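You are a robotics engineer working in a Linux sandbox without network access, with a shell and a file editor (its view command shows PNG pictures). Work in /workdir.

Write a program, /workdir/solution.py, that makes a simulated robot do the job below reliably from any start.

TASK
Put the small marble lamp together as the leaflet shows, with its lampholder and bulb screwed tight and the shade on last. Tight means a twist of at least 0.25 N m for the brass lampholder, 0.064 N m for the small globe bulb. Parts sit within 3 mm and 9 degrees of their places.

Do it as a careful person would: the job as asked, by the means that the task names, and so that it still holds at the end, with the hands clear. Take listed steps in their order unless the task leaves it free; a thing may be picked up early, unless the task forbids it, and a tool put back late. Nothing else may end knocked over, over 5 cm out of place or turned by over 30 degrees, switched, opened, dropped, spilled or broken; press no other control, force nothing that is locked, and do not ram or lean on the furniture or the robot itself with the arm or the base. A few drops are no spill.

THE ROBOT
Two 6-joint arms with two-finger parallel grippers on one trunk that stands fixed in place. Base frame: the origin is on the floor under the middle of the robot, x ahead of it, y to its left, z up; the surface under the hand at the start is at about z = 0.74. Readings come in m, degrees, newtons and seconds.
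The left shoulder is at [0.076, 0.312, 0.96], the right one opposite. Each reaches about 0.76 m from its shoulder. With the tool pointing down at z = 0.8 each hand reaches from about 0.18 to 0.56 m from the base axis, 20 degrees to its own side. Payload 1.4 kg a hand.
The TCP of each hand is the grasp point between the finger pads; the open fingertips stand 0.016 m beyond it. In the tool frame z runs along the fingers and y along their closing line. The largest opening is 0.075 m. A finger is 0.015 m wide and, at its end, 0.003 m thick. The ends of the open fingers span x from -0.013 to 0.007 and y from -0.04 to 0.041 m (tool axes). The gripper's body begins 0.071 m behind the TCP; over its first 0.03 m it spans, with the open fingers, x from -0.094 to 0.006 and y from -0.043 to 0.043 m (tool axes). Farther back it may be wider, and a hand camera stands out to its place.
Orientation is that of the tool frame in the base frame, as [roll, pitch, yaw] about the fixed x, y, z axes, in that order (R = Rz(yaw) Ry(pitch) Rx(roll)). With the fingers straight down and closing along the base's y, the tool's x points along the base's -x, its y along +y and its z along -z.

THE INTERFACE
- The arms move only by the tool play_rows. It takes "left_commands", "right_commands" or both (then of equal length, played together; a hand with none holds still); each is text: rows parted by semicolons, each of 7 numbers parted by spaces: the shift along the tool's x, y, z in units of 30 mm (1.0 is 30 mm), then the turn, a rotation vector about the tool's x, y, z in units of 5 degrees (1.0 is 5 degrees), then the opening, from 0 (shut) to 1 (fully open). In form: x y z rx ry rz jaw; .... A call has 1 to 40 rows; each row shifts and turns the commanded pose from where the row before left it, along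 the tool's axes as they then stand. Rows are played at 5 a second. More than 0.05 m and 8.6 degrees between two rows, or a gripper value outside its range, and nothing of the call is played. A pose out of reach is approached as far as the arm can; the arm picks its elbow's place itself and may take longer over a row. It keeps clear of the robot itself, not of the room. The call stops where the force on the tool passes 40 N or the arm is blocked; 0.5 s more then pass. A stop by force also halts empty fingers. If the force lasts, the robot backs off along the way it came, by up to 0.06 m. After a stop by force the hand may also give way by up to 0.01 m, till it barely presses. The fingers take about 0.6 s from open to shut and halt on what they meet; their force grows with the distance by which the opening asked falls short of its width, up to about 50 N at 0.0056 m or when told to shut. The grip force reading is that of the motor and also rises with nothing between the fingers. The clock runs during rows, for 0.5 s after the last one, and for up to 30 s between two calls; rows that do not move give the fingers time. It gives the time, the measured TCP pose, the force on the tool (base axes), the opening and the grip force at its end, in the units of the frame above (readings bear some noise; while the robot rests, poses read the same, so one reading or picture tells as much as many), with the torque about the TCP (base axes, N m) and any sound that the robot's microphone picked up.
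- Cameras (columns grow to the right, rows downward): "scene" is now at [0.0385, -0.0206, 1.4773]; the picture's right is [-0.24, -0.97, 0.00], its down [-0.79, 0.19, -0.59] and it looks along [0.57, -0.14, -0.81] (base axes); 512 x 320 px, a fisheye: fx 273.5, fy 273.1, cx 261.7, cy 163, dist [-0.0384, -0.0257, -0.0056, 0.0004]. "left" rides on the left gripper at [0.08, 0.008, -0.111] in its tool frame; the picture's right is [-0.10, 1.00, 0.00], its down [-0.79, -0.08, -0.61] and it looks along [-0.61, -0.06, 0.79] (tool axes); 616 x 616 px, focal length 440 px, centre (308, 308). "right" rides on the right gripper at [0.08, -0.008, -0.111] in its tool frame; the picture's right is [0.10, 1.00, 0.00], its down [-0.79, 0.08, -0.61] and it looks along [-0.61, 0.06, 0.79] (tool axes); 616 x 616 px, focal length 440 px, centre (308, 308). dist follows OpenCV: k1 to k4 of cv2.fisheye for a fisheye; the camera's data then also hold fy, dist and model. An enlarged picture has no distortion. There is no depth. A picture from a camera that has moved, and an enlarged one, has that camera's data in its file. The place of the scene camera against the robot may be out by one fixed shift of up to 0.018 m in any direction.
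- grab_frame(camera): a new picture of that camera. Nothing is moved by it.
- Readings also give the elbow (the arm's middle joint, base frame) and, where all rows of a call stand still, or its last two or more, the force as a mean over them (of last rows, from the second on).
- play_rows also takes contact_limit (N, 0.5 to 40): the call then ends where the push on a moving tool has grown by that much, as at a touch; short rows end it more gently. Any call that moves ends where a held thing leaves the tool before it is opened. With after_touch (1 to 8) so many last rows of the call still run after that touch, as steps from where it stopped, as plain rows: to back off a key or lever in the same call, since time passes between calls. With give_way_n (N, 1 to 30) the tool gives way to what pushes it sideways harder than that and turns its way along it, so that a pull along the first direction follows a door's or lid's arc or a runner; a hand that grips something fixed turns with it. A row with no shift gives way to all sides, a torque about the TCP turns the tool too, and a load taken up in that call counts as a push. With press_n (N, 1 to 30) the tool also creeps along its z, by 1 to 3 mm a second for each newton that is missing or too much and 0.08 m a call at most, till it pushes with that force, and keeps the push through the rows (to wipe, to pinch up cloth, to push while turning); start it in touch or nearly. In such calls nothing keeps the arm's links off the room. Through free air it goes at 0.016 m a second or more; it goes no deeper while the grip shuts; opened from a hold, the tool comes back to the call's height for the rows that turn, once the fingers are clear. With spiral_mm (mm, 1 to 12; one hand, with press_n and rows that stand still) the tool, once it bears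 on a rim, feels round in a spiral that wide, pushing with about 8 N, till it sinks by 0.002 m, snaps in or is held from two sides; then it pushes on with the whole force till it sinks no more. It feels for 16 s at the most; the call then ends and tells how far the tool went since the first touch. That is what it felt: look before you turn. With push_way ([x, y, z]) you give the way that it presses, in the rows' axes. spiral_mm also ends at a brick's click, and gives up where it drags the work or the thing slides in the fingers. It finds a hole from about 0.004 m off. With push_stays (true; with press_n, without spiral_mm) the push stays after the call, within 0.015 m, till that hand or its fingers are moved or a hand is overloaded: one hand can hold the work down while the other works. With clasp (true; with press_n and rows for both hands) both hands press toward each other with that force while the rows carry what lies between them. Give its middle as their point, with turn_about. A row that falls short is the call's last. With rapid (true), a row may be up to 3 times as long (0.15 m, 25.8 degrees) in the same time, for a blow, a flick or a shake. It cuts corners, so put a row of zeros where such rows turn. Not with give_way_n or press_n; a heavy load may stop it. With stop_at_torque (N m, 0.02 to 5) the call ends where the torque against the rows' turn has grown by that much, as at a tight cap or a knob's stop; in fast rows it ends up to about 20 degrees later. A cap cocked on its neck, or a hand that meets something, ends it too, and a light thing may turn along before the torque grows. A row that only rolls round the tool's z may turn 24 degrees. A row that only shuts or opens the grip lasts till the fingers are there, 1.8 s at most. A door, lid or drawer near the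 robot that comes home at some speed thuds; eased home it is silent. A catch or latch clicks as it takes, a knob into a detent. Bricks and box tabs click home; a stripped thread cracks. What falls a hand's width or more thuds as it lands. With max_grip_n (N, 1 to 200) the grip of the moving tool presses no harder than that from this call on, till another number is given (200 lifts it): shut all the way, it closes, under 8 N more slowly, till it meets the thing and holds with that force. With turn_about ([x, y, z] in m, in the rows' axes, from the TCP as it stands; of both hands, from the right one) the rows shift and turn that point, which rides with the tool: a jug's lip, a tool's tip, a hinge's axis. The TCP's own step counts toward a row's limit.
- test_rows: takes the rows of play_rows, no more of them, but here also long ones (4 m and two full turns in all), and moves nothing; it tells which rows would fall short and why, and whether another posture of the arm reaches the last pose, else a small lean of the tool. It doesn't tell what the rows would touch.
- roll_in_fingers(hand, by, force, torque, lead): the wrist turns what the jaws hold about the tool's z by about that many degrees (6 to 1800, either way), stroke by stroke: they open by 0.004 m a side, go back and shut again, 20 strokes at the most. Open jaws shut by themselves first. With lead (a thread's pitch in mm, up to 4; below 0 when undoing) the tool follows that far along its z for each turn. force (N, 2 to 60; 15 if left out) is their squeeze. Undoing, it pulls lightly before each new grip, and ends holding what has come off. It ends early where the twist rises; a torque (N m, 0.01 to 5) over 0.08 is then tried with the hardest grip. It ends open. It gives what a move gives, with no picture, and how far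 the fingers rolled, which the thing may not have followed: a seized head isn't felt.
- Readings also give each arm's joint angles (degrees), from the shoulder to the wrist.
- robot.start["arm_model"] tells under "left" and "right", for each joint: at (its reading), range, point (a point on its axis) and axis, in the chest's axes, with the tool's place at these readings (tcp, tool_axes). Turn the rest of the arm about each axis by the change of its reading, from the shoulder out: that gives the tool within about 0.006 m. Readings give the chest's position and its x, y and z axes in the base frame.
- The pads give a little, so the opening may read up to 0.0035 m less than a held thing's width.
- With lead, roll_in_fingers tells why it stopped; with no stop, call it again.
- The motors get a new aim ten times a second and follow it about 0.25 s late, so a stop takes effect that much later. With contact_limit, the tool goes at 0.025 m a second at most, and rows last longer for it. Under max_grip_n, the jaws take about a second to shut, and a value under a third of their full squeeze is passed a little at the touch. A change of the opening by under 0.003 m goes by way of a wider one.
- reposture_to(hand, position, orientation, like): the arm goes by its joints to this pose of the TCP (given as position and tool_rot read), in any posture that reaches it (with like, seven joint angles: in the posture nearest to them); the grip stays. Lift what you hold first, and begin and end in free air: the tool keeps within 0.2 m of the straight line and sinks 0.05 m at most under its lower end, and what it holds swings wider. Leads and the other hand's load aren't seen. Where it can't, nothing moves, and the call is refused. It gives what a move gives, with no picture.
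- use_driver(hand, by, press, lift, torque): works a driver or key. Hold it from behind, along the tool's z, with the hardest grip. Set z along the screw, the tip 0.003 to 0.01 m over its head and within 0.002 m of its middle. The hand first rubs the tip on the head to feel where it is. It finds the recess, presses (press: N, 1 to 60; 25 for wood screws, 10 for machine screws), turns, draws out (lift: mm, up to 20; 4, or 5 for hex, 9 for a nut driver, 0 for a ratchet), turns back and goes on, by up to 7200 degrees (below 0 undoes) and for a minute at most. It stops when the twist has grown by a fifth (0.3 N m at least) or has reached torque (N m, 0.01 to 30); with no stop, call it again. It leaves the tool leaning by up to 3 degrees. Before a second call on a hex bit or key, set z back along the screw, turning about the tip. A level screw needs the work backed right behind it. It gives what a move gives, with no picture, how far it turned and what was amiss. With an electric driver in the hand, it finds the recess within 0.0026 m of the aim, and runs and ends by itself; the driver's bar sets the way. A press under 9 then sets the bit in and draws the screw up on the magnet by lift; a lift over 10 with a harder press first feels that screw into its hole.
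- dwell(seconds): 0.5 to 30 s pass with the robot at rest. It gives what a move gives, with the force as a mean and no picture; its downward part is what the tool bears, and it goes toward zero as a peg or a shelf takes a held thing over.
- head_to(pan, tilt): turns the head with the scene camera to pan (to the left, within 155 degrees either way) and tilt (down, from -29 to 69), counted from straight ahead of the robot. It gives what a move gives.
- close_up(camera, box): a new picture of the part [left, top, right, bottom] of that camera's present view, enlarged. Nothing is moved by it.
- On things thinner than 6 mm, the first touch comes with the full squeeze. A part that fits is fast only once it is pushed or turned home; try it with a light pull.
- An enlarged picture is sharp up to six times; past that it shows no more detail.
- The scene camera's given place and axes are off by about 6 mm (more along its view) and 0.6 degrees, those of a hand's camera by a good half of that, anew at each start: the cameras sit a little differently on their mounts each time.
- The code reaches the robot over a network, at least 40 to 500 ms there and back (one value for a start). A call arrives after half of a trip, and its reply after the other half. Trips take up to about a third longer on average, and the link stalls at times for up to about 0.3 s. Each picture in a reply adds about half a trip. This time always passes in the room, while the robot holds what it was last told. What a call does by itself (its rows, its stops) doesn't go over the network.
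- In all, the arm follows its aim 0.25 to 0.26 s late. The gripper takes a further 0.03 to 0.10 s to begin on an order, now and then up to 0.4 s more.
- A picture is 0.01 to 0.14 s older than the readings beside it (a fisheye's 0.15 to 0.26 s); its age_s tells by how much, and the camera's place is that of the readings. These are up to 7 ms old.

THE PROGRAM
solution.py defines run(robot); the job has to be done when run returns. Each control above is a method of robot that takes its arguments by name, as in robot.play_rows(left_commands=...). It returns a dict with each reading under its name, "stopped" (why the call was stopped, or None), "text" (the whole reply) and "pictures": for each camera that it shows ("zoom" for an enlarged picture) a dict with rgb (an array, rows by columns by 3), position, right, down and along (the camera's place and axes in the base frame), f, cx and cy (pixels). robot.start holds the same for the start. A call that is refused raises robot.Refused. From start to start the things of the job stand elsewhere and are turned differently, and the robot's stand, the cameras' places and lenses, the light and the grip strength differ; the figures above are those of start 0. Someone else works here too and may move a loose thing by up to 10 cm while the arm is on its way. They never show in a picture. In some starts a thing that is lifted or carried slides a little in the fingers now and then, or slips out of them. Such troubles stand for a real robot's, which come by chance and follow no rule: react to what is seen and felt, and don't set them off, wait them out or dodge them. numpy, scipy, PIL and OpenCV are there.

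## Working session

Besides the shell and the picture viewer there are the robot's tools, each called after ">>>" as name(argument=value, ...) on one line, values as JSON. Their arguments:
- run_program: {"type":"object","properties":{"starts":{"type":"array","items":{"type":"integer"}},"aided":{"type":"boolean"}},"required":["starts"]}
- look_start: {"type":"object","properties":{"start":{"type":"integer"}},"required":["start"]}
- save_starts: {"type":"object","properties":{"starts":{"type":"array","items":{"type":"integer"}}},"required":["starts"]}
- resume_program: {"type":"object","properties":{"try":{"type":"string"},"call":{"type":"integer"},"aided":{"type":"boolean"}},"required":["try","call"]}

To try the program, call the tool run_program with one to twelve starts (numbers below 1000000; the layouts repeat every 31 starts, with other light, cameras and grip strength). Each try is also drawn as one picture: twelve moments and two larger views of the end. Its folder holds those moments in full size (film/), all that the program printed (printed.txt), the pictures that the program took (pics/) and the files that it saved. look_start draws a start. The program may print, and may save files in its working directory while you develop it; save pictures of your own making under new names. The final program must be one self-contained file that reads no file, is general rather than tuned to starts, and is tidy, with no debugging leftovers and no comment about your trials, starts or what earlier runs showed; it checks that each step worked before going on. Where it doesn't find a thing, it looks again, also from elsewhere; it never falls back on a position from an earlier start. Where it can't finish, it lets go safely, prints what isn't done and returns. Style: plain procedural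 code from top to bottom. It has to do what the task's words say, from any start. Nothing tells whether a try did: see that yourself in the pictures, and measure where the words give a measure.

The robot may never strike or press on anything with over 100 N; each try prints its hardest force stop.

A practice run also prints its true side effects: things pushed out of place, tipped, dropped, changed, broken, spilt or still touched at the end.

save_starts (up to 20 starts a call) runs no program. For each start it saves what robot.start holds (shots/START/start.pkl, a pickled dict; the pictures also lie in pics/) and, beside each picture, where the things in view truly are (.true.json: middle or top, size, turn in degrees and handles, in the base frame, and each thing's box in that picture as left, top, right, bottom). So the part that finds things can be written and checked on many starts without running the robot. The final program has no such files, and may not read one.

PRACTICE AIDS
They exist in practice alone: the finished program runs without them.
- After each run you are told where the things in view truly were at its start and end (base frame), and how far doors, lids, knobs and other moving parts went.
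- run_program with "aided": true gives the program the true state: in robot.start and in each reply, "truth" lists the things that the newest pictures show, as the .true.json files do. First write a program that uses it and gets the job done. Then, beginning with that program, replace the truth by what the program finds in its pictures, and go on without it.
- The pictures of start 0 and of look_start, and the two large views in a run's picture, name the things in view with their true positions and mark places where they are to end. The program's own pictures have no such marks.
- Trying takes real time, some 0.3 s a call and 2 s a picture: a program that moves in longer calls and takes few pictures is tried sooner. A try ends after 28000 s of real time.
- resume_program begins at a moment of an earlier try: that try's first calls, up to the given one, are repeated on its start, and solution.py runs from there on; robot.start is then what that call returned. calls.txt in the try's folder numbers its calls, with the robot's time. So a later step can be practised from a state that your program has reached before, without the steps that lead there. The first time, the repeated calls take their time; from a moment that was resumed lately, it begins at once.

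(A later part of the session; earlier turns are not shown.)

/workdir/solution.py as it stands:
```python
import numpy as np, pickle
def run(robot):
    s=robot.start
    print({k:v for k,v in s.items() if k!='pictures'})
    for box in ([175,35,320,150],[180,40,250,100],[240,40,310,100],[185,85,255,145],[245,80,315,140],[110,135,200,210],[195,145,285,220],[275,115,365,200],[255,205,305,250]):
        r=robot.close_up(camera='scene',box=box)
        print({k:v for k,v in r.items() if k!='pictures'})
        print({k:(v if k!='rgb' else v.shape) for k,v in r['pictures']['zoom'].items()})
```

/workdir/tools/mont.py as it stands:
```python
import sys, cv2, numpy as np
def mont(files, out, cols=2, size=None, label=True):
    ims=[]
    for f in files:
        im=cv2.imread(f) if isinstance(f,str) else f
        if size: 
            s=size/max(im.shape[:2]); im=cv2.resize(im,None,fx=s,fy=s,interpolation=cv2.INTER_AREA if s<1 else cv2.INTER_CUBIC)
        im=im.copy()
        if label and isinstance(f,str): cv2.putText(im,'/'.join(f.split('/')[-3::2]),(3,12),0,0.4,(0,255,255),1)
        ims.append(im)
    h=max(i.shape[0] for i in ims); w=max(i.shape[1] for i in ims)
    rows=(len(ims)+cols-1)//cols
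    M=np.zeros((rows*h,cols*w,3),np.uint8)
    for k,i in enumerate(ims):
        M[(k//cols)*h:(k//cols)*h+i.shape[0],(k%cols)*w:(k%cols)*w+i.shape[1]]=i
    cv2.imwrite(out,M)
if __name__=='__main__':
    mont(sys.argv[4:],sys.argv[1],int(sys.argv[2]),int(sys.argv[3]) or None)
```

View /workdir/v/a.png

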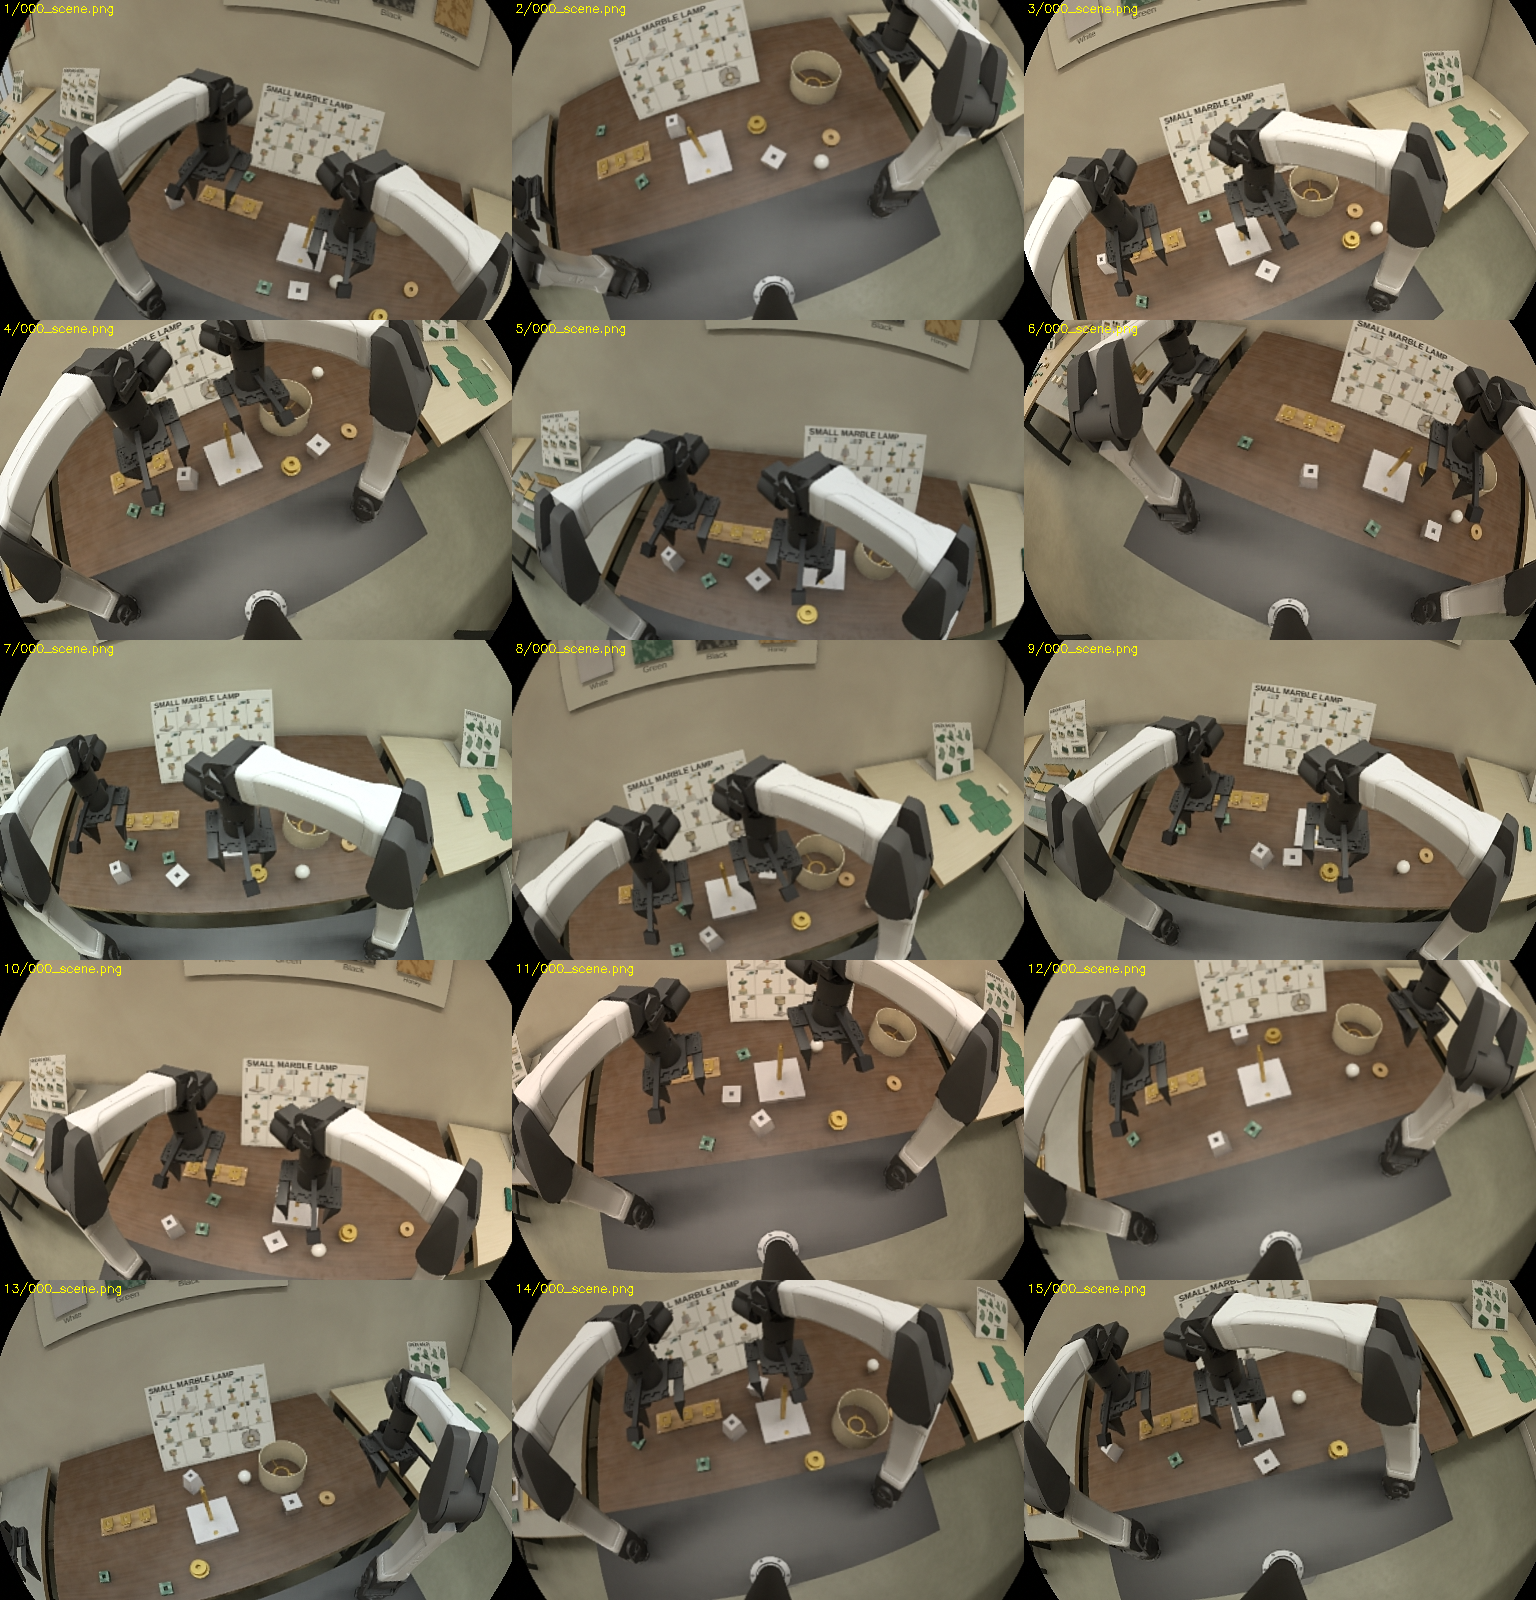

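```bash
cd /workdir; python3 - <<'EOF'
import json,pickle
seen=set()
for s in range(16):
    for c in ('scene','left','right'):
        j=json.load(open(f'/workdir/shots/{s}/pics/000_{c}.true.json'))
        if set(j)!={'time_s','things'}: print(j.keys())
        for t in j['things']:
            if t['name'] not in seen or 'leaf' in t['name']:
                seen.add(t['name']); print(s,c,t)
for s in range(16):
    d=pickle.load(open(f'/workdir/shots/{s}/start.pkl','rb'))
    p=d['pictures']
    print(s,{k:(v if k!='rgb' else v.shape) for k,v in p['scene'].items() if k in('position','f','fy','cx','cy','dist','rgb')},p['left']['f'],p['right']['f'],p['left']['cx'],p['left']['rgb'].shape)
print(d.keys())
EOF
cat runs/002_start0/calls.txt
```

```text
0 scene {'name': 'tall marble taper', 'centre': [0.612, 0.143, 0.77], 'size': [0.052, 0.052, 0.06], 'yaw': 130.0, 'tilt': 0, 'foot_top_z': [0.74, 0.8], 'box': [163, 149, 185, 175]}
0 scene {'name': 'brass band', 'centre': [0.54, 0.315, 0.757], 'size': [0.038, 0.038, 0.005], 'yaw': -90.0, 'tilt': 0, 'foot_top_z': [0.755, 0.76], 'box': [122, 183, 133, 196]}
0 scene {'name': 'green marble block', 'centre': [0.685, 0.233, 0.747], 'size': [0.036, 0.036, 0.014], 'yaw': 110.0, 'tilt': 0, 'foot_top_z': [0.74, 0.754], 'box': [145, 147, 158, 160]}
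0 scene {'name': 'flared marble block', 'centre': [0.301, -0.144, 0.765], 'size': [0.05, 0.05, 0.05], 'yaw': -124.0, 'tilt': 0, 'foot_top_z': [0.74, 0.79], 'box': [268, 216, 292, 240]}
0 scene {'name': 'small linen lampshade', 'centre': [0.532, -0.312, 0.785], 'size': [0.15, 0.15, 0.09], 'yaw': -80.0, 'tilt': 0, 'foot_top_z': [0.74, 0.83], 'box': [288, 126, 336, 178]}
0 scene {'name': 'brass lampholder', 'centre': [0.552, -0.157, 0.759], 'size': [0.056, 0.056, 0.038], 'yaw': 78.0, 'tilt': 0, 'foot_top_z': [0.74, 0.778], 'box': [255, 152, 273, 167]}
0 scene {'name': 'small globe bulb', 'centre': [0.351, -0.49, 0.772], 'size': [0.04, 0.04, 0.064], 'yaw': 176.0, 'tilt': 0, 'foot_top_z': [0.74, 0.804], 'box': [375, 180, 386, 194]}
1 scene {'name': 'marble lamp foot', 'centre': [0.405, 0.02, 0.835], 'size': [0.13, 0.13, 0.191], 'yaw': -90.0, 'tilt': 0, 'foot_top_z': [0.74, 0.931], 'box': [276, 215, 328, 276]}
3 scene {'name': 'leaflet', 'centre': [0.699, -0.165, 0.873], 'size': [0.42, 0.193, 0.265], 'yaw': -90.0, 'tilt': 0, 'foot_top_z': [0.74, 1.005], 'box': [135, 83, 274, 207]}
3 left {'name': 'leaflet', 'centre': [0.699, -0.165, 0.873], 'size': [0.42, 0.193, 0.265], 'yaw': -90.0, 'tilt': 0, 'foot_top_z': [0.74, 1.005], 'box': [0, 369, 278, 616]}
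3 right {'name': 'leaflet', 'centre': [0.699, -0.165, 0.873], 'size': [0.42, 0.193, 0.265], 'yaw': -90.0, 'tilt': 0, 'foot_top_z': [0.74, 1.005], 'box': [38, 375, 413, 616]}
4 scene {'name': 'leaflet', 'centre': [0.67, 0.019, 0.873], 'size': [0.42, 0.193, 0.265], 'yaw': -87.0, 'tilt': 0, 'foot_top_z': [0.74, 1.005], 'box': [105, -14, 236, 108]}
4 left {'name': 'leaflet', 'centre': [0.67, 0.019, 0.873], 'size': [0.42, 0.193, 0.265], 'yaw': -87.0, 'tilt': 0, 'foot_top_z': [0.74, 1.005], 'box': [109, 335, 448, 616]}
4 right {'name': 'leaflet', 'centre': [0.67, 0.019, 0.873], 'size': [0.42, 0.193, 0.265], 'yaw': -87.0, 'tilt': 0, 'foot_top_z': [0.74, 1.005], 'box': [231, 384, 616, 616]}
14 scene {'name': 'leaflet', 'centre': [0.656, 0.006, 0.873], 'size': [0.42, 0.193, 0.265], 'yaw': -81.0, 'tilt': 0, 'foot_top_z': [0.74, 1.005], 'box': [132, -10, 262, 118]}
14 left {'name': 'leaflet', 'centre': [0.656, 0.006, 0.873], 'size': [0.42, 0.193, 0.265], 'yaw': -81.0, 'tilt': 0, 'foot_top_z': [0.74, 1.005], 'box': [19, 320, 419, 616]}
14 right {'name': 'leaflet', 'centre': [0.656, 0.006, 0.873], 'size': [0.42, 0.193, 0.265], 'yaw': -81.0, 'tilt': 0, 'foot_top_z': [0.74, 1.005], 'box': [191, 354, 616, 616]}
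15 scene {'name': 'leaflet', 'centre': [0.681, -0.084, 0.873], 'size': [0.42, 0.193, 0.265], 'yaw': -83.0, 'tilt': 0, 'foot_top_z': [0.74, 1.005], 'box': [139, -18, 290, 93]}
15 left {'name': 'leaflet', 'centre': [0.681, -0.084, 0.873], 'size': [0.42, 0.193, 0.265], 'yaw': -83.0, 'tilt': 0, 'foot_top_z': [0.74, 1.005], 'box': [0, 396, 258, 616]}
15 right {'name': 'leaflet', 'centre': [0.681, -0.084, 0.873], 'size': [0.42, 0.193, 0.265], 'yaw': -83.0, 'tilt': 0, 'foot_top_z': [0.74, 1.005], 'box': [0, 372, 371, 616]}
0 {'position': array([ 0.0385, -0.0206,  1.4773]), 'f': 273.5, 'cx': 261.7, 'cy': 163.0, 'fy': 273.1, 'dist': array([-0.0384, -0.0257, -0.0056,  0.0004]), 'rgb': (320, 512, 3)} 440.3 440.3 308.0 (616, 616, 3)
1 {'position': array([0.0438, 0.0326, 1.4882]), 'f': 273.5, 'cx': 261.7, 'cy': 163.0, 'fy': 273.1, 'dist': array([-0.0384, -0.0257, -0.0056,  0.0004]), 'rgb': (320, 512, 3)} 440.3 440.3 308.0 (616, 616, 3)
2 {'position': array([ 0.0151, -0.0209,  1.4579]), 'f': 273.5, 'cx': 261.7, 'cy': 163.0, 'fy': 273.1, 'dist': array([-0.0384, -0.0257, -0.0056,  0.0004]), 'rgb': (320, 512, 3)} 440.3 440.3 308.0 (616, 616, 3)
3 {'position': array([ 0.0387, -0.0405,  1.4859]), 'f': 273.5, 'cx': 261.7, 'cy': 163.0, 'fy': 273.1, 'dist': array([-0.0384, -0.0257, -0.0056,  0.0004]), 'rgb': (320, 512, 3)} 440.3 440.3 308.0 (616, 616, 3)
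4 {'position': array([ 0.013 , -0.0261,  1.458 ]), 'f': 273.5, 'cx': 261.7, 'cy': 163.0, 'fy': 273.1, 'dist': array([-0.0384, -0.0257, -0.0056,  0.0004]), 'rgb': (320, 512, 3)} 440.3 440.3 308.0 (616, 616, 3)
5 {'position': array([0.0477, 0.0152, 1.4873]), 'f': 273.5, 'cx': 261.7, 'cy': 163.0, 'fy': 273.1, 'dist': array([-0.0384, -0.0257, -0.0056,  0.0004]), 'rgb': (320, 512, 3)} 440.3 440.3 308.0 (616, 616, 3)
6 {'position': array([0.0135, 0.0251, 1.4579]), 'f': 273.5, 'cx': 261.7, 'cy': 163.0, 'fy': 273.1, 'dist': array([-0.0384, -0.0257, -0.0056,  0.0004]), 'rgb': (320, 512, 3)} 440.3 440.3 308.0 (616, 616, 3)
7 {'position': array([ 0.0419, -0.0078,  1.4788]), 'f': 273.5, 'cx': 261.7, 'cy': 163.0, 'fy': 273.1, 'dist': array([-0.0384, -0.0257, -0.0056,  0.0004]), 'rgb': (320, 512, 3)} 440.3 440.3 308.0 (616, 616, 3)
8 {'position': array([ 0.0505, -0.0307,  1.4973]), 'f': 273.5, 'cx': 261.7, 'cy': 163.0, 'fy': 273.1, 'dist': array([-0.0384, -0.0257, -0.0056,  0.0004]), 'rgb': (320, 512, 3)} 440.3 440.3 308.0 (616, 616, 3)
9 {'position': array([0.038 , 0.0113, 1.4749]), 'f': 273.5, 'cx': 261.7, 'cy': 163.0, 'fy': 273.1, 'dist': array([-0.0384, -0.0257, -0.0056,  0.0004]), 'rgb': (320, 512, 3)} 440.3 440.3 308.0 (616, 616, 3)
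10 {'position': array([0.0491, 0.0155, 1.4894]), 'f': 273.5, 'cx': 261.7, 'cy': 163.0, 'fy': 273.1, 'dist': array([-0.0384, -0.0257, -0.0056,  0.0004]), 'rgb': (320, 512, 3)} 440.3 440.3 308.0 (616, 616, 3)
11 {'position': array([ 0.0177, -0.0102,  1.458 ]), 'f': 273.5, 'cx': 261.7, 'cy': 163.0, 'fy': 273.1, 'dist': array([-0.0384, -0.0257, -0.0056,  0.0004]), 'rgb': (320, 512, 3)} 440.3 440.3 308.0 (616, 616, 3)
12 {'position': array([ 0.0159, -0.0183,  1.4579]), 'f': 273.5, 'cx': 261.7, 'cy': 163.0, 'fy': 273.1, 'dist': array([-0.0384, -0.0257, -0.0056,  0.0004]), 'rgb': (320, 512, 3)} 440.3 440.3 308.0 (616, 616, 3)
13 {'position': array([ 0.0451, -0.0358,  1.4917]), 'f': 273.5, 'cx': 261.7, 'cy': 163.0, 'fy': 273.1, 'dist': array([-0.0384, -0.0257, -0.0056,  0.0004]), 'rgb': (320, 512, 3)} 440.3 440.3 308.0 (616, 616, 3)
14 {'position': array([ 0.0168, -0.0151,  1.458 ]), 'f': 273.5, 'cx': 261.7, 'cy': 163.0, 'fy': 273.1, 'dist': array([-0.0384, -0.0257, -0.0056,  0.0004]), 'rgb': (320, 512, 3)} 440.3 440.3 308.0 (616, 616, 3)
15 {'position': array([ 0.0166, -0.0158,  1.4579]), 'f': 273.5, 'cx': 261.7, 'cy': 163.0, 'fy': 273.1, 'dist': array([-0.0384, -0.0257, -0.0056,  0.0004]), 'rgb': (320, 512, 3)} 440.3 440.3 308.0 (616, 616, 3)
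dict_keys(['stopped', 'text', 'time', 'left_position', 'left_tool_rot', 'left_ft_force', 'left_torque', 'left_opening', 'left_finger_force', 'left_joint angles', 'left_elbow', 'right_position', 'right_tool_rot', 'right_ft_force', 'right_torque', 'right_opening', 'right_finger_force', 'right_joint angles', 'right_elbow', 'chest position', 'chest axes', 'head pan, tilt', 'pictures', 'arm_model'])
1 0.2 s close_up
2 0.6 s close_up
3 1.1 s close_up
4 1.5 s close_up
5 2.0 s close_up
6 2.4 s close_up
7 2.9 s close_up
8 3.3 s close_up
9 3.8 s close_up
```

>>> look_start(start=12)

```text
time: 0.0
left_position: [0.2852, 0.1717, 1.0044]
left_tool_rot: [-179.7, -0.4, 180.0]
left_ft_force: [0.6, 0.3, -0.2]
left_torque: [0.01, -0.01, 0.0]
left_opening: 0.0747
left_finger_force: 0.0
left_joint angles: [25.3, 6.1, 0.0, 92.7, 81.4, 89.6, 25.3]
left_elbow: [0.103, 0.2785, 1.2228]
right_position: [0.2808, -0.4349, 1.0084]
right_tool_rot: [-179.1, 0.0, -180.0]
right_ft_force: [-1.0, -0.1, 0.6]
right_torque: [-0.02, 0.0, 0.01]
right_opening: 0.0751
right_finger_force: 0.1
right_joint angles: [-26.6, 5.3, 0.0, 92.6, 81.7, 90.8, -26.6]
right_elbow: [0.0998, -0.3179, 1.2224]
chest position: [-0.0002, -0.0001, 0.9601]
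chest axes: [[1.0, 0.0004, 0.0], [-0.0004, 1.0, 0.0], [0.0, 0.0, 1.0]]
head pan, tilt: [-16.5, 68.8]
pictures: runs/003_start12/pics/000_scene.png, runs/003_start12/pics/000_right.png, runs/003_start12/pics/000_left.png
```

```bash
cd /workdir; python3 tools/mont.py v/a.png 3 512 shots/{3,4,9}/pics/000_right.png shots/{3,4,9}/pics/000_left.png shots/{10,11,14}/pics/000_right.png
```

```text
(no output)
```

View /workdir/v/a.png

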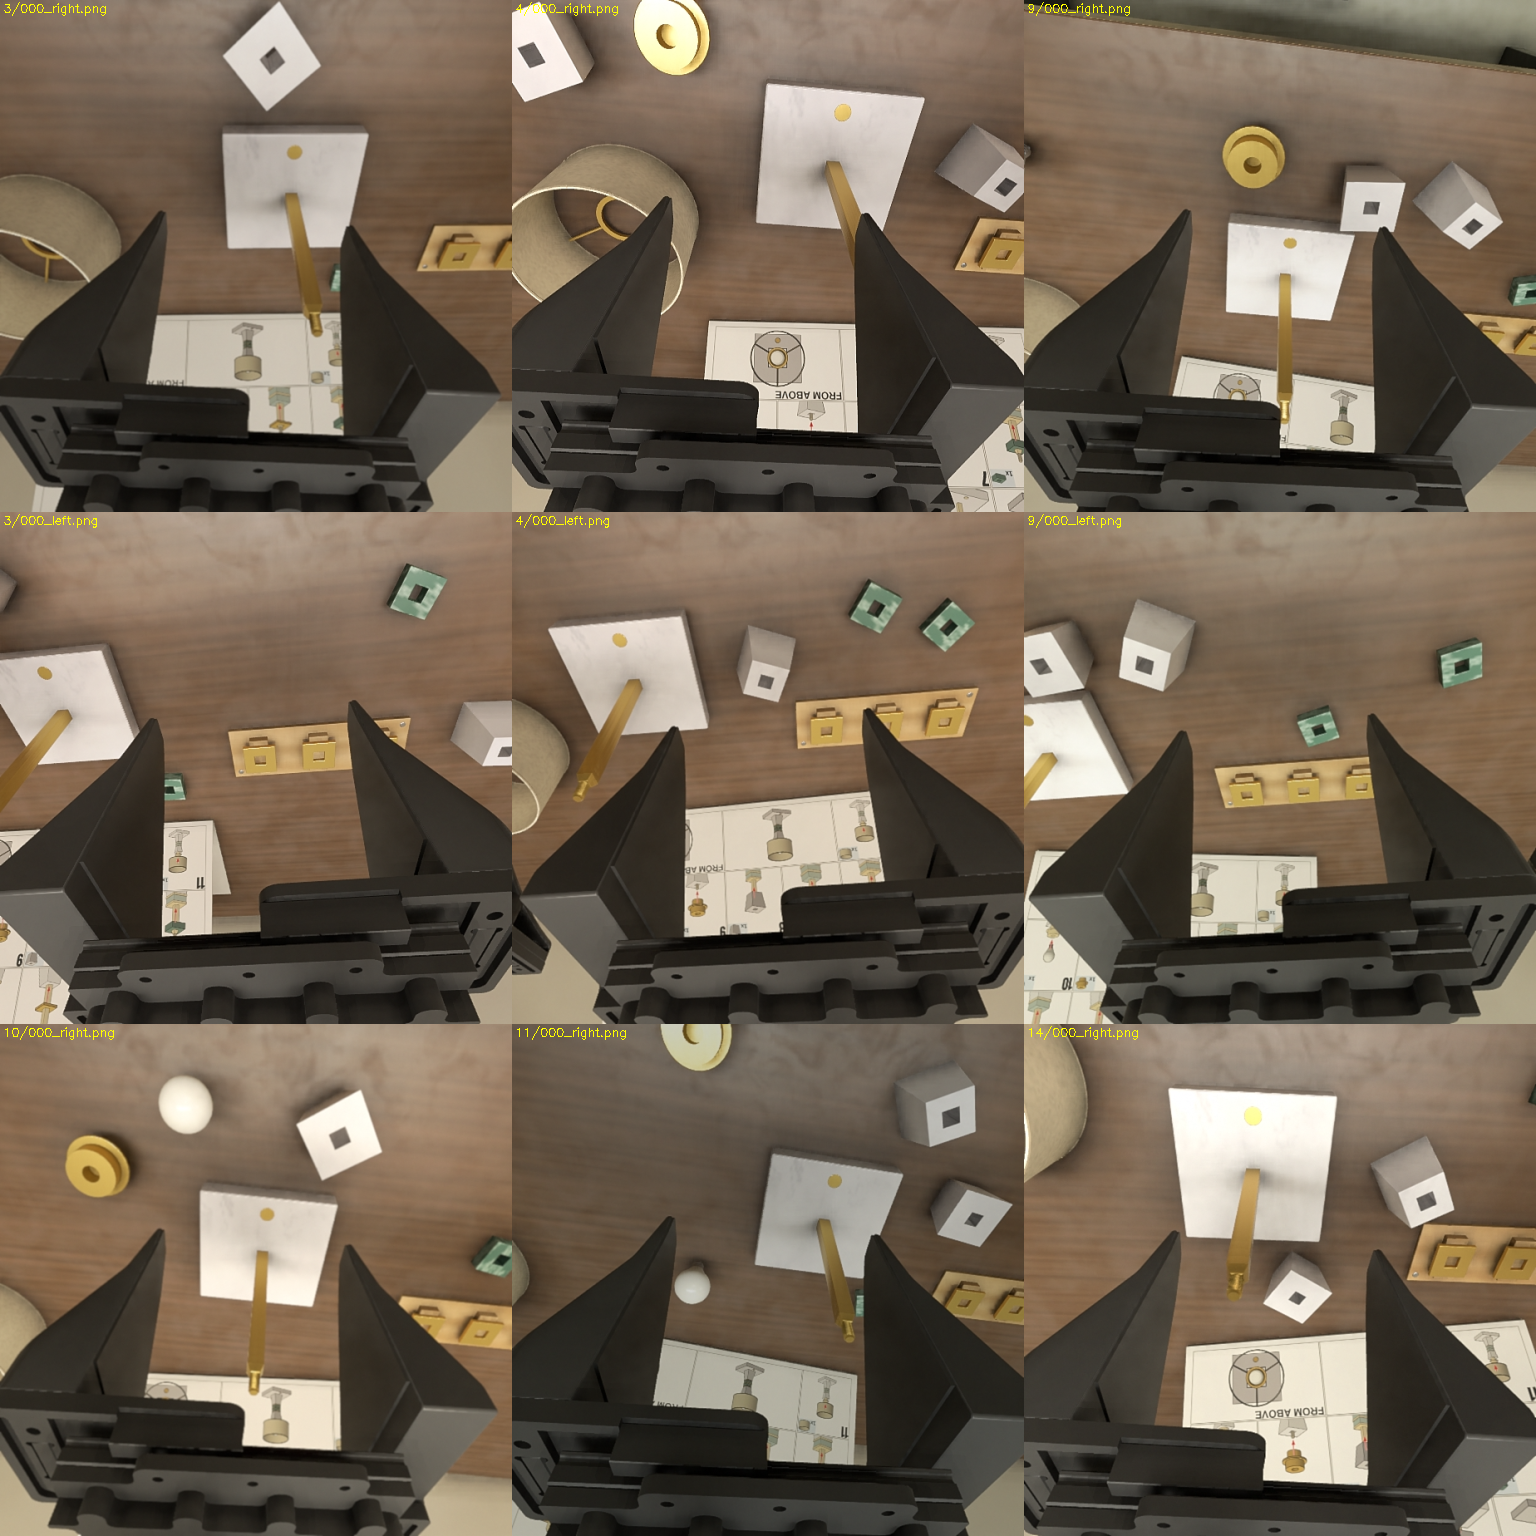

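```bash
cd /workdir; mkdir -p src; cat > tools/kin0.py <<'EOF'
import numpy as np, pickle
from scipy.spatial.transform import Rotation as Rot
d=pickle.load(open('/workdir/shots/0/start.pkl','rb'))
def rv(v): return Rot.from_rotvec(v).as_matrix()
def fk(m,q,chest=np.array([0,0,.96])):
    R=np.eye(3);t=np.zeros(3);pts=[];axs=[]
    for i in range(7):
        a=np.array(m['axis'][i]);p=np.array(m['point'][i])
        pts.append(R@p+t+chest);axs.append(R@a)
        Ri=rv(a*np.radians(q[i]-m['at'][i]))
        t=t+R@(p-Ri@p);R=R@Ri
    return R@np.array(m['tcp'])+t+chest,R@np.array(m['tool_axes']).T,np.array(pts),np.array(axs)
if __name__=='__main__':
    np.set_printoptions(precision=4,suppress=True)
    for s in (0,1,7):
      d=pickle.load(open(f'/workdir/shots/{s}/start.pkl','rb'))
      for h in('left','right'):
        m=d['arm_model'][h]
        p,R,pts,axs=fk(m,[0,0,0,90,90,90,0])
        print(h,p,R.ravel()); 
        if s==0: print(np.hstack([pts,axs]))
    m0=pickle.load(open(f'/workdir/shots/0/start.pkl','rb'))['arm_model']
    for s in range(1,8):
      d=pickle.load(open(f'/workdir/shots/{s}/start.pkl','rb'))
      for h in('left','right'):
        p,R,_,_=fk(m0[h],d[h+'_joint angles'])
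        print(p-d[h+'_position'],np.degrees(Rot.from_matrix(R@Rot.from_euler('xyz',d[h+'_tool_rot'],degrees=True).as_matrix().T).as_rotvec()))
EOF
python3 tools/kin0.py
```

```text
left [0.2809 0.3    1.0437] [-1.     -0.     -0.0002 -0.      1.      0.      0.0001  0.     -1.    ]
[[ 0.06    0.3     0.9191  0.      0.     -1.    ]
 [ 0.08    0.3     0.96   -0.0001  1.      0.    ]
 [ 0.08    0.3     0.96    0.      0.      0.    ]
 [ 0.08    0.3     1.224  -0.0001  1.     -0.    ]
 [ 0.325   0.3     1.284  -0.0001  1.      0.    ]
 [ 0.3645  0.3     1.2099  1.      0.0001 -0.0002]
 [ 0.325   0.3     1.1747  0.0002 -0.      1.    ]]
right [ 0.281  -0.3     1.0437] [-1.     -0.0001 -0.     -0.0001  1.     -0.      0.     -0.     -1.    ]
[[ 0.06   -0.3     0.9191  0.      0.      1.    ]
 [ 0.08   -0.3     0.96   -0.0001  1.      0.    ]
 [ 0.08   -0.3     0.96    0.      0.      0.    ]
 [ 0.08   -0.3     1.224  -0.0001  1.      0.    ]
 [ 0.325  -0.2999  1.284  -0.0001  1.     -0.    ]
 [ 0.3645 -0.3     1.21   -1.     -0.0001  0.    ]
 [ 0.3251 -0.3     1.1747 -0.     -0.     -1.    ]]
left [0.281  0.3    1.0437] [-1.      0.0001  0.      0.0001  1.      0.     -0.      0.     -1.    ]
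right [ 0.281  -0.3     1.0437] [-1.     -0.     -0.0001 -0.      1.     -0.0001  0.0001 -0.0001 -1.    ]
left [0.2809 0.2999 1.0437] [-1.      0.     -0.0001  0.      1.     -0.0001  0.0001 -0.     -1.    ]
right [ 0.2811 -0.3     1.0437] [-1.      0.0001  0.0001  0.0001  1.      0.0001 -0.0001  0.0001 -1.    ]
[ 0.0001 -0.0003 -0.0001] [-0.0232 -0.0312  0.0019]
[-0.0001  0.0003 -0.0003] [ 0.0096 -0.0129  0.0077]
[-0.     -0.0003  0.0004] [-0.028  -0.0404  0.0044]
[-0.0001  0.0003 -0.0002] [-0.0312  0.0022  0.0058]
[-0.0003 -0.0001 -0.0001] [0.0257 0.0792 0.002 ]
[ 0.0002  0.0004 -0.    ] [ 0.0231 -0.082   0.0068]
[-0.0001 -0.0003  0.0002] [-0.0075  0.0398  0.0021]
[-0. -0.  0.] [-0.0406  0.0457 -0.0919]
[-0.0003 -0.0001 -0.    ] [0.0241 0.0443 0.0019]
[-0.      0.0001  0.0001] [-0.0149 -0.0068  0.0077]
[-0.0001 -0.0003  0.0001] [-0.0429  0.0726 -0.0964]
[-0.0003  0.0001 -0.0003] [-0.0351  0.0501  0.0076]
[ 0.0002 -0.0002 -0.0003] [0.0028 0.0099 0.002 ]
[ 0.0003 -0.0001 -0.0003] [-0.0418  0.0142  0.0082]
```

```bash
cd /workdir; cat > tools/ws.py <<'EOF'
from kin0 import *
m=d['arm_model']['right']
rng=np.array(m['range'])
def ik(m,p,R,q0=None):
    q=np.array(q0 if q0 is not None else [0,30,0,90,60,90,0],float)
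    for it in range(60):
        pp,RR,pts,axs=fk(m,q)
        e=np.r_[p-pp,0.3*Rot.from_matrix(R@RR.T).as_rotvec()]
        if np.linalg.norm(e)<1e-5: break
        J=np.vstack([np.cross(axs,pp-pts).T,0.3*axs.T])
        dq=np.linalg.solve(J.T@J+1e-4*np.eye(7),J.T@e)
        q+=np.clip(np.degrees(dq),-15,15)
    return q,np.linalg.norm(e)
D=np.diag([-1.,1,-1])
if __name__=='__main__':
  for yaw,tilt in((0,0),(0,12),(0,-20),(45,12),(90,0),(90,15),(110,15)):
    print('yaw',yaw,'tilt',tilt)
    R=rv([0,0,np.radians(yaw)])@D@rv([0,np.radians(tilt),0])
    print('  z axis',R[:,2].round(2),'x',R[:,0].round(2))
    print('      '+' '.join(f'{r:5.2f}' for r in np.arange(.1,.7,.04)))
    for z in (0.76,0.82,0.88,0.94,1.0,1.04,1.1):
        out=[]
        for r in np.arange(.1,.7,.04):
            q,e=ik(m,np.array([.06+r,-.3,z]),R)
            out.append('    -' if e>1e-3 else f'{q[4]:4.0f}'+('*' if ((q<rng[:,0])|(q>rng[:,1])).any() else ' '))
        print(f'{z:5.2f}',' '.join(out))
EOF
cd tools; python3 ws.py
```

```text
yaw 0 tilt 0
  z axis [ 0.  0. -1.] x [-1.  0.  0.]
       0.10  0.14  0.18  0.22  0.26  0.30  0.34  0.38  0.42  0.46  0.50  0.54  0.58  0.62  0.66
 0.76   14    15    18    22    26    31    36    43    50    61      -     -     -     -     -
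 0.82   39    36    36    37    40    43    47    53    60    71      -     -     -     -     -
 0.88   59    54    52    52    53    56    59    64    72    85      -     -     -     -     -
 0.94   74    70    67    66    67    69    72    77    86      -     -     -     -     -     -
 1.00   87    83    81    80    80    82    86    93*     -     -     -     -     -     -     -
 1.04   95*   92*   90*   89*   90*   92*   97*  112*     -     -     -     -     -     -     -
 1.10  108*  105*  104*  104*  106*  111*     -     -     -     -     -     -     -     -     -
yaw 0 tilt 12
  z axis [-0.21  0.   -0.98] x [-0.98  0.    0.21]
       0.10  0.14  0.18  0.22  0.26  0.30  0.34  0.38  0.42  0.46  0.50  0.54  0.58  0.62  0.66
 0.76   23    27    31    36    41    47    54    62    74      -     -     -     -     -     -
 0.82   43    44    46    49    53    58    64    72    84      -     -     -     -     -     -
 0.88   62    60    61    62    65    69    75    83    99*     -     -     -     -     -     -
 0.94   77    75    75    76    78    82    87    97*     -     -     -     -     -     -     -
 1.00   91*   89*   89*   89*   92*   96*  103*     -     -     -     -     -     -     -     -
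 1.04  100*   98*   98*   99*  101*  106*  119*     -     -     -     -     -     -     -     -
 1.10  114*  112*  112*  114*  119*     -     -     -     -     -     -     -     -     -     -
yaw 0 tilt -20
  z axis [ 0.34  0.   -0.94] x [-0.94  0.   -0.34]
       0.10  0.14  0.18  0.22  0.26  0.30  0.34  0.38  0.42  0.46  0.50  0.54  0.58  0.62  0.66
 0.76    7*   -4    -6    -5    -2     1     6    10    16    22    29    39      -     -     -
 0.82   41    27    20    17    16    17    19    23    27    32    39    49      -     -     -
 0.88   57    47    39    35    33    32    33    35    39    44    51    63      -     -     -
 0.94   69    61    55    50    48    46    47    49    52    57    65      -     -     -     -
 1.00   80    73    68    64    61    60    60    62    66    72      -     -     -     -     -
 1.04   86    81    76    72    70    69    70    72    76    88      -     -     -     -     -
 1.10   97*   92*   88*   86    84    84    86    90*     -     -     -     -     -     -     -
yaw 45 tilt 12
  z axis [-0.15 -0.15 -0.98] x [-0.69 -0.69  0.21]
       0.10  0.14  0.18  0.22  0.26  0.30  0.34  0.38  0.42  0.46  0.50  0.54  0.58  0.62  0.66
 0.76   21    24    28    32    37    42    48    55    64    80      -     -     -     -     -
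 0.82   43    42    43    46    49    53    58    65    73    95*     -     -     -     -     -
 0.88   62    59    59    60    62    65    69    76    85      -     -     -     -     -     -
 0.94   78    75    73    73    75    78    82    89*  103*     -     -     -     -     -     -
 1.00   91*   89*   87    87    88*   91*   96*  106*     -     -     -     -     -     -     -
 1.04  100*   98*   96*   96*   98*  101*  108*     -     -     -     -     -     -     -     -
 1.10  113*  111*  110*  111*  114*  122*     -     -     -     -     -     -     -     -     -
yaw 90 tilt 0
  z axis [ 0.  0. -1.] x [-0. -1.  0.]
       0.10  0.14  0.18  0.22  0.26  0.30  0.34  0.38  0.42  0.46  0.50  0.54  0.58  0.62  0.66
 0.76   15    14    15    18    22    26    31    36    42    50    60      -     -     -     -
 0.82   45    39    36    36    37    39    43    47    53    60    70      -     -     -     -
 0.88   64    58    54    52    52    53    56    59    64    71    84      -     -     -     -
 0.94   79    73    70    67    66    67    69    72    77    85      -     -     -     -     -
 1.00   91*   87    83    81    80    80    82    86    92*     -     -     -     -     -     -
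 1.04   99*   95*   92*   90*   89*   90*   92*   97*  110*     -     -     -     -     -     -
 1.10  111*  108*  105*  104*  104*  106*  111*     -     -     -     -     -     -     -     -
yaw 90 tilt 15
  z axis [-0.   -0.26 -0.97] x [-0.   -0.97  0.26]
       0.10  0.14  0.18  0.22  0.26  0.30  0.34  0.38  0.42  0.46  0.50  0.54  0.58  0.62  0.66
 0.76   15    16    18    21    24    28    33    38    45    52    63      -     -     -     -
 0.82   42    38    37    37    39    41    44    49    54    62    73      -     -     -     -
 0.88   63    58    55    53    53    54    57    60    65    73    87      -     -     -     -
 0.94   79    74    70    68    67    68    69    73    78    86      -     -     -     -     -
 1.00   93*   88*   84    82    81    81    83    86    93*     -     -     -     -     -     -
 1.04  101*   97*   93*   91*   90*   90*   92*   97*  108*     -     -     -     -     -     -
 1.10  114*  110*  107*  105*  105*  106*  110*     -     -     -     -     -     -     -     -
yaw 110 tilt 15
  z axis [ 0.09 -0.24 -0.97] x [ 0.33 -0.91  0.26]
       0.10  0.14  0.18  0.22  0.26  0.30  0.34  0.38  0.42  0.46  0.50  0.54  0.58  0.62  0.66
 0.76   11    10    10    12    15    19    23    28    33    40    47    59      -     -     -
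 0.82   43    37    33    31    31    33    36    39    44    49    57    68      -     -     -
 0.88   65    58    52    49    47    47    49    51    55    60    68    84      -     -     -
 0.94   81    74    69    65    62    62    62    64    67    73    82      -     -     -     -
 1.00   94*   88    83    79    76    75    76    77    81    88      -     -     -     -     -
 1.04  102*   96*   91*   88    85    84    85    87    92*  104*     -     -     -     -     -
 1.10  114*  109*  104*  101*   99*   99*  100*  105*     -     -     -     -     -     -     -
```

```bash
cd /workdir; cat > tools/ws2.py <<'EOF'
import numpy as np
from kin0 import *
D=np.diag([-1.,1,-1])
m=d['arm_model']['right']
rng=np.array(m['range'])
from ws import ik
for z in (0.76,0.94,1.0,1.1):
    print('z',z,' rows: tilt, cols: psi');psis=(0,20,40,60,80,100,120,140)
    print('    '+' '.join(f'{p:9d}' for p in psis))
    for t in (-70,-55,-45,-40,-30,-20,-10,0,15,30,45):
        out=[]
        for psi in psis:
            R=rv([0,0,np.radians(psi)])@D@rv([0,np.radians(t),0]);ok=[];q0=None
            for r in np.arange(.14,.76,.02):
                q,e=ik(m,np.array([.06+r,-.3,z]),R,q0)
                if e<1e-3 and not((q<rng[:,0])|(q>rng[:,1])).any(): ok.append(r);q0=q
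                elif ok: break
            out.append(f'{min(ok):.2f}-{max(ok):.2f}' if ok else '        -')
        print(f'{t:3d}',' '.join(out))
EOF
cd tools; time python3 ws2.py
```

```text
z 0.76  rows: tilt, cols: psi
            0        20        40        60        80       100       120       140
-70 0.42-0.74 0.38-0.72 0.16-0.68 0.22-0.64 0.42-0.52         -         -         -
-55 0.28-0.70 0.26-0.68 0.20-0.66 0.16-0.60 0.24-0.54         -         -         -
-45 0.26-0.66 0.24-0.66 0.20-0.64 0.14-0.60 0.16-0.54 0.44-0.48         -         -
-40 0.24-0.64 0.22-0.64 0.18-0.62 0.14-0.58 0.14-0.54 0.34-0.48         -         -
-30 0.20-0.60 0.18-0.60 0.16-0.58 0.14-0.56 0.14-0.54 0.18-0.50         -         -
-20 0.14-0.56 0.14-0.56 0.14-0.56 0.14-0.54 0.14-0.54 0.14-0.52         -         -
-10 0.14-0.52 0.14-0.52 0.14-0.52 0.14-0.52 0.14-0.52 0.14-0.52 0.14-0.30         -
  0 0.14-0.48 0.14-0.48 0.14-0.50 0.14-0.50 0.14-0.52 0.14-0.54 0.14-0.54         -
 15 0.14-0.42 0.14-0.42 0.14-0.44 0.14-0.46 0.14-0.50 0.14-0.54 0.14-0.58 0.16-0.18
 30 0.14-0.34 0.14-0.36 0.14-0.38 0.14-0.42 0.14-0.48 0.14-0.54 0.14-0.60 0.18-0.24
 45 0.14-0.28 0.14-0.28 0.14-0.32 0.14-0.36 0.14-0.44 0.14-0.52 0.14-0.60 0.14-0.28
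z 0.94  rows: tilt, cols: psi
            0        20        40        60        80       100       120       140
-70 0.22-0.72 0.16-0.72 0.16-0.68 0.22-0.62         -         -         -         -
-55 0.14-0.68 0.14-0.66 0.14-0.64 0.16-0.58 0.24-0.48         -         -         -
-45 0.14-0.64 0.14-0.62 0.14-0.60 0.14-0.56 0.16-0.48         -         -         -
-40 0.14-0.62 0.14-0.60 0.14-0.58 0.14-0.54 0.14-0.48 0.34-0.36         -         -
-30 0.14-0.56 0.14-0.56 0.14-0.54 0.14-0.52 0.14-0.48 0.18-0.40         -         -
-20 0.14-0.52 0.14-0.52 0.14-0.50 0.14-0.50 0.14-0.46 0.14-0.44         -         -
-10 0.14-0.48 0.14-0.48 0.14-0.48 0.14-0.46 0.14-0.46 0.14-0.46 0.14-0.30         -
  0 0.14-0.42 0.14-0.42 0.14-0.42 0.14-0.44 0.14-0.46 0.14-0.46 0.14-0.48         -
 15 0.14-0.32 0.14-0.32 0.14-0.34 0.14-0.38 0.14-0.42 0.14-0.48 0.14-0.52 0.14-0.18
 30 0.14-0.18 0.14-0.20 0.14-0.24 0.14-0.30 0.14-0.40 0.14-0.48 0.14-0.56 0.14-0.24
 45         -         -         - 0.14-0.20 0.14-0.34 0.14-0.50 0.14-0.58 0.14-0.28
z 1.0  rows: tilt, cols: psi
            0        20        40        60        80       100       120       140
-70 0.18-0.72 0.16-0.70 0.18-0.66 0.22-0.60         -         -         -         -
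-55 0.14-0.66 0.14-0.64 0.16-0.60 0.18-0.54 0.32-0.38         -         -         -
-45 0.14-0.60 0.14-0.60 0.14-0.56 0.16-0.52 0.24-0.40         -         -         -
-40 0.14-0.58 0.14-0.58 0.14-0.54 0.16-0.50 0.22-0.42         -         -         -
-30 0.14-0.54 0.14-0.52 0.14-0.52 0.14-0.48 0.18-0.42         -         -         -
-20 0.14-0.48 0.14-0.48 0.14-0.46 0.14-0.44 0.14-0.40 0.20-0.32         -         -
-10 0.14-0.42 0.14-0.42 0.14-0.42 0.14-0.40 0.14-0.40 0.16-0.36 0.20-0.30         -
  0 0.14-0.34 0.14-0.34 0.14-0.36 0.14-0.36 0.14-0.38 0.14-0.40 0.16-0.40         -
 15         -         -         - 0.18-0.26 0.16-0.34 0.14-0.42 0.14-0.48 0.14-0.18
 30         -         -         -         - 0.24-0.26 0.16-0.44 0.16-0.52 0.16-0.24
 45         -         -         -         -         - 0.20-0.44 0.16-0.56 0.16-0.28
z 1.1  rows: tilt, cols: psi
            0        20        40        60        80       100       120       140
-70 0.14-0.66 0.16-0.66 0.20-0.62 0.30-0.54         -         -         -         -
-55 0.14-0.60 0.14-0.58 0.18-0.54 0.28-0.46         -         -         -         -
-45 0.14-0.54 0.14-0.52 0.18-0.50 0.28-0.40         -         -         -         -
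-40 0.14-0.50 0.14-0.50 0.18-0.48 0.30-0.36         -         -         -         -
-30 0.14-0.46 0.14-0.44 0.20-0.40         -         -         -         -         -
-20 0.20-0.36 0.22-0.34         -         -         -         -         -         -
-10         -         -         -         -         -         -         -         -
  0         -         -         -         -         -         -         -         -
 15         -         -         -         -         -         -         -         -
 30         -         -         -         -         -         - 0.34-0.36 0.24-0.24
 45         -         -         -         -         -         - 0.28-0.50 0.22-0.28
real	0m43.214s
user	0m43.220s
sys	0m0.028s
```

```bash
cd /workdir; cat > src/x0.py <<'EOF'
import numpy as np, pickle, time
from scipy.spatial.transform import Rotation as Rot
np.set_printoptions(precision=4,suppress=True,linewidth=200)
def rv(v): return Rot.from_rotvec(v).as_matrix()
def lg(R): return Rot.from_matrix(R).as_rotvec()
D=np.diag([-1.,1,-1])
def ori(yaw,tilt): return rv([0,0,np.radians(yaw)])@D@rv([0,np.radians(tilt),0])
S={'log':[],'cmd':{},'jaw':{'left':1,'right':1}}
def pose(r,h): return np.array(r[h+'_position']),Rot.from_euler('xyz',r[h+'_tool_rot'],degrees=True).as_matrix()
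def init(robot):
    S['robot']=robot;S['r']=robot.start
    for h in('left','right'): S['cmd'][h]=pose(robot.start,h)
def note(tag,r):
    S['log'].append((tag,{k:v for k,v in r.items() if k!='pictures'},{h:S['cmd'][h] for h in S['cmd']}))
def save(): pickle.dump(S['log'],open('log.pkl','wb'))
def go(h,p,R=None,jaw=None,step=0.03,turn=7,hold=0,tag='',**kw):
    p0,R0=S['cmd'][h];p=np.array(p,float)
    if R is None:R=R0
    if jaw is not None:S['jaw'][h]=jaw
    w=lg(R0.T@R)
    n=int(max(1,np.ceil(np.linalg.norm(p-p0)/step),np.ceil(np.degrees(np.linalg.norm(w))/turn)))
    rows=[];Rc=R0
    for i in range(n):
        rows.append(np.r_[Rc.T@(p-p0)/n/.03,np.degrees(w)/n/5,S['jaw'][h]]);Rc=Rc@rv(w/n)
    rows+=[np.r_[np.zeros(6),S['jaw'][h]]]*hold
    for k in range(0,len(rows),40):
        t=time.time()
        r=S['robot'].play_rows(**{h+'_commands':';'.join(' '.join(f'{x:.5f}' for x in row) for row in rows[k:k+40])},**kw)
        if r['stopped']:break
    S['cmd'][h]=(p,R);S['r']=r;note(tag,r)
    pm,Rm=pose(r,h)
    print(tag,h,'t',r['time'],'p',pm,'err mm',((pm-p)*1000).round(1),'deg',np.degrees(lg(Rm@R.T)).round(1),'F',r[h+'_ft_force'],'T',r[h+'_torque'],'o',r[h+'_opening'],r[h+'_finger_force'],r['stopped'] or '')
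    return r
def pic(c,box=None):
    r=S['robot'].grab_frame(camera=c) if box is None else S['robot'].close_up(camera=c,box=[int(b) for b in box])
    note('pic',r)
    return list(r['pictures'].values())[0]
def proj(P,p):
    v=np.array(p)-P['position'];x,y,z=v@P['right'],v@P['down'],v@P['along']
    if 'dist' in P:
        rr=np.hypot(x,y);th=np.arctan2(rr,z);k=P['dist'];td=th*(1+k[0]*th**2+k[1]*th**4+k[2]*th**6+k[3]*th**8)
        return np.array([P['cx']+P['f']*td*x/rr,P['cy']+P['fy']*td*y/rr])
    return np.array([P['cx']+P['f']*x/z,P['cy']+P['f']*y/z])
def zoom(c,P,p,half):
    u,v=proj(P,p);H,W=P['rgb'].shape[:2]
    u=np.clip(u,half,W-half);v=np.clip(v,half,H-half)
    return pic(c,[u-half,v-half,u+half,v+half])
EOF
cat src/x0.py > solution.py; cat >> solution.py <<'EOF'
def run(robot):
    init(robot)
    h='right'
    for i in range(3): r=go(h,S['cmd'][h][0],tag='zero')
    print(r['text']);print(r.keys(),r.get('pictures',{}).keys())
    go(h,[.35,-.2,1.0],ori(45,-30),tag='move')
    for i in range(2): r=go(h,S['cmd'][h][0],tag='zero')
    for ax in range(3):
        for sg in (1,1,1,1,-1,-1,-1,-1):
            d=np.zeros(3);d[ax]=.002*sg
            go(h,S['cmd'][h][0]+d,tag=f'step{ax}{sg:+d}')
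    r=robot.head_to(pan=0,tilt=60);print(r['text'],r.get('pictures',{}).keys())
    go('left',[.3,.15,.95],ori(-90,-40),tag='l')
    go(h,[.3,-.15,.95],ori(90,-60),tag='r')
    P=pic('scene')
    zoom('scene',P,[.3,.22,1.0],70)
    zoom('scene',P,[.3,-.22,.98],70)
    go('left',[.3,.15,.92],ori(0,0),tag='l')
    P=pic('right')
    zoom('right',P,[.3,.15,.99],150)
    go('left',[.3,.15,.92],ori(0,0),jaw=0,hold=3,tag='l')
    P=pic('left')
    go('left',[.3,.15,.92],ori(-90,-30),jaw=1,tag='l')
    P=pic('right')
    zoom('right',P,[.3,.15,.97],150)
    go('left',[.3,.15,.95],ori(-90,-80),jaw=1,tag='l')
    zoom('right',P,[.3,.15,.95],150)
    go(h,[.42,-.07,.93],ori(45,-50),tag='r')
    P=pic('right')
    zoom('right',P,[.46,-.03,.915],70)
    save()
EOF
```

```text
(no output)
```

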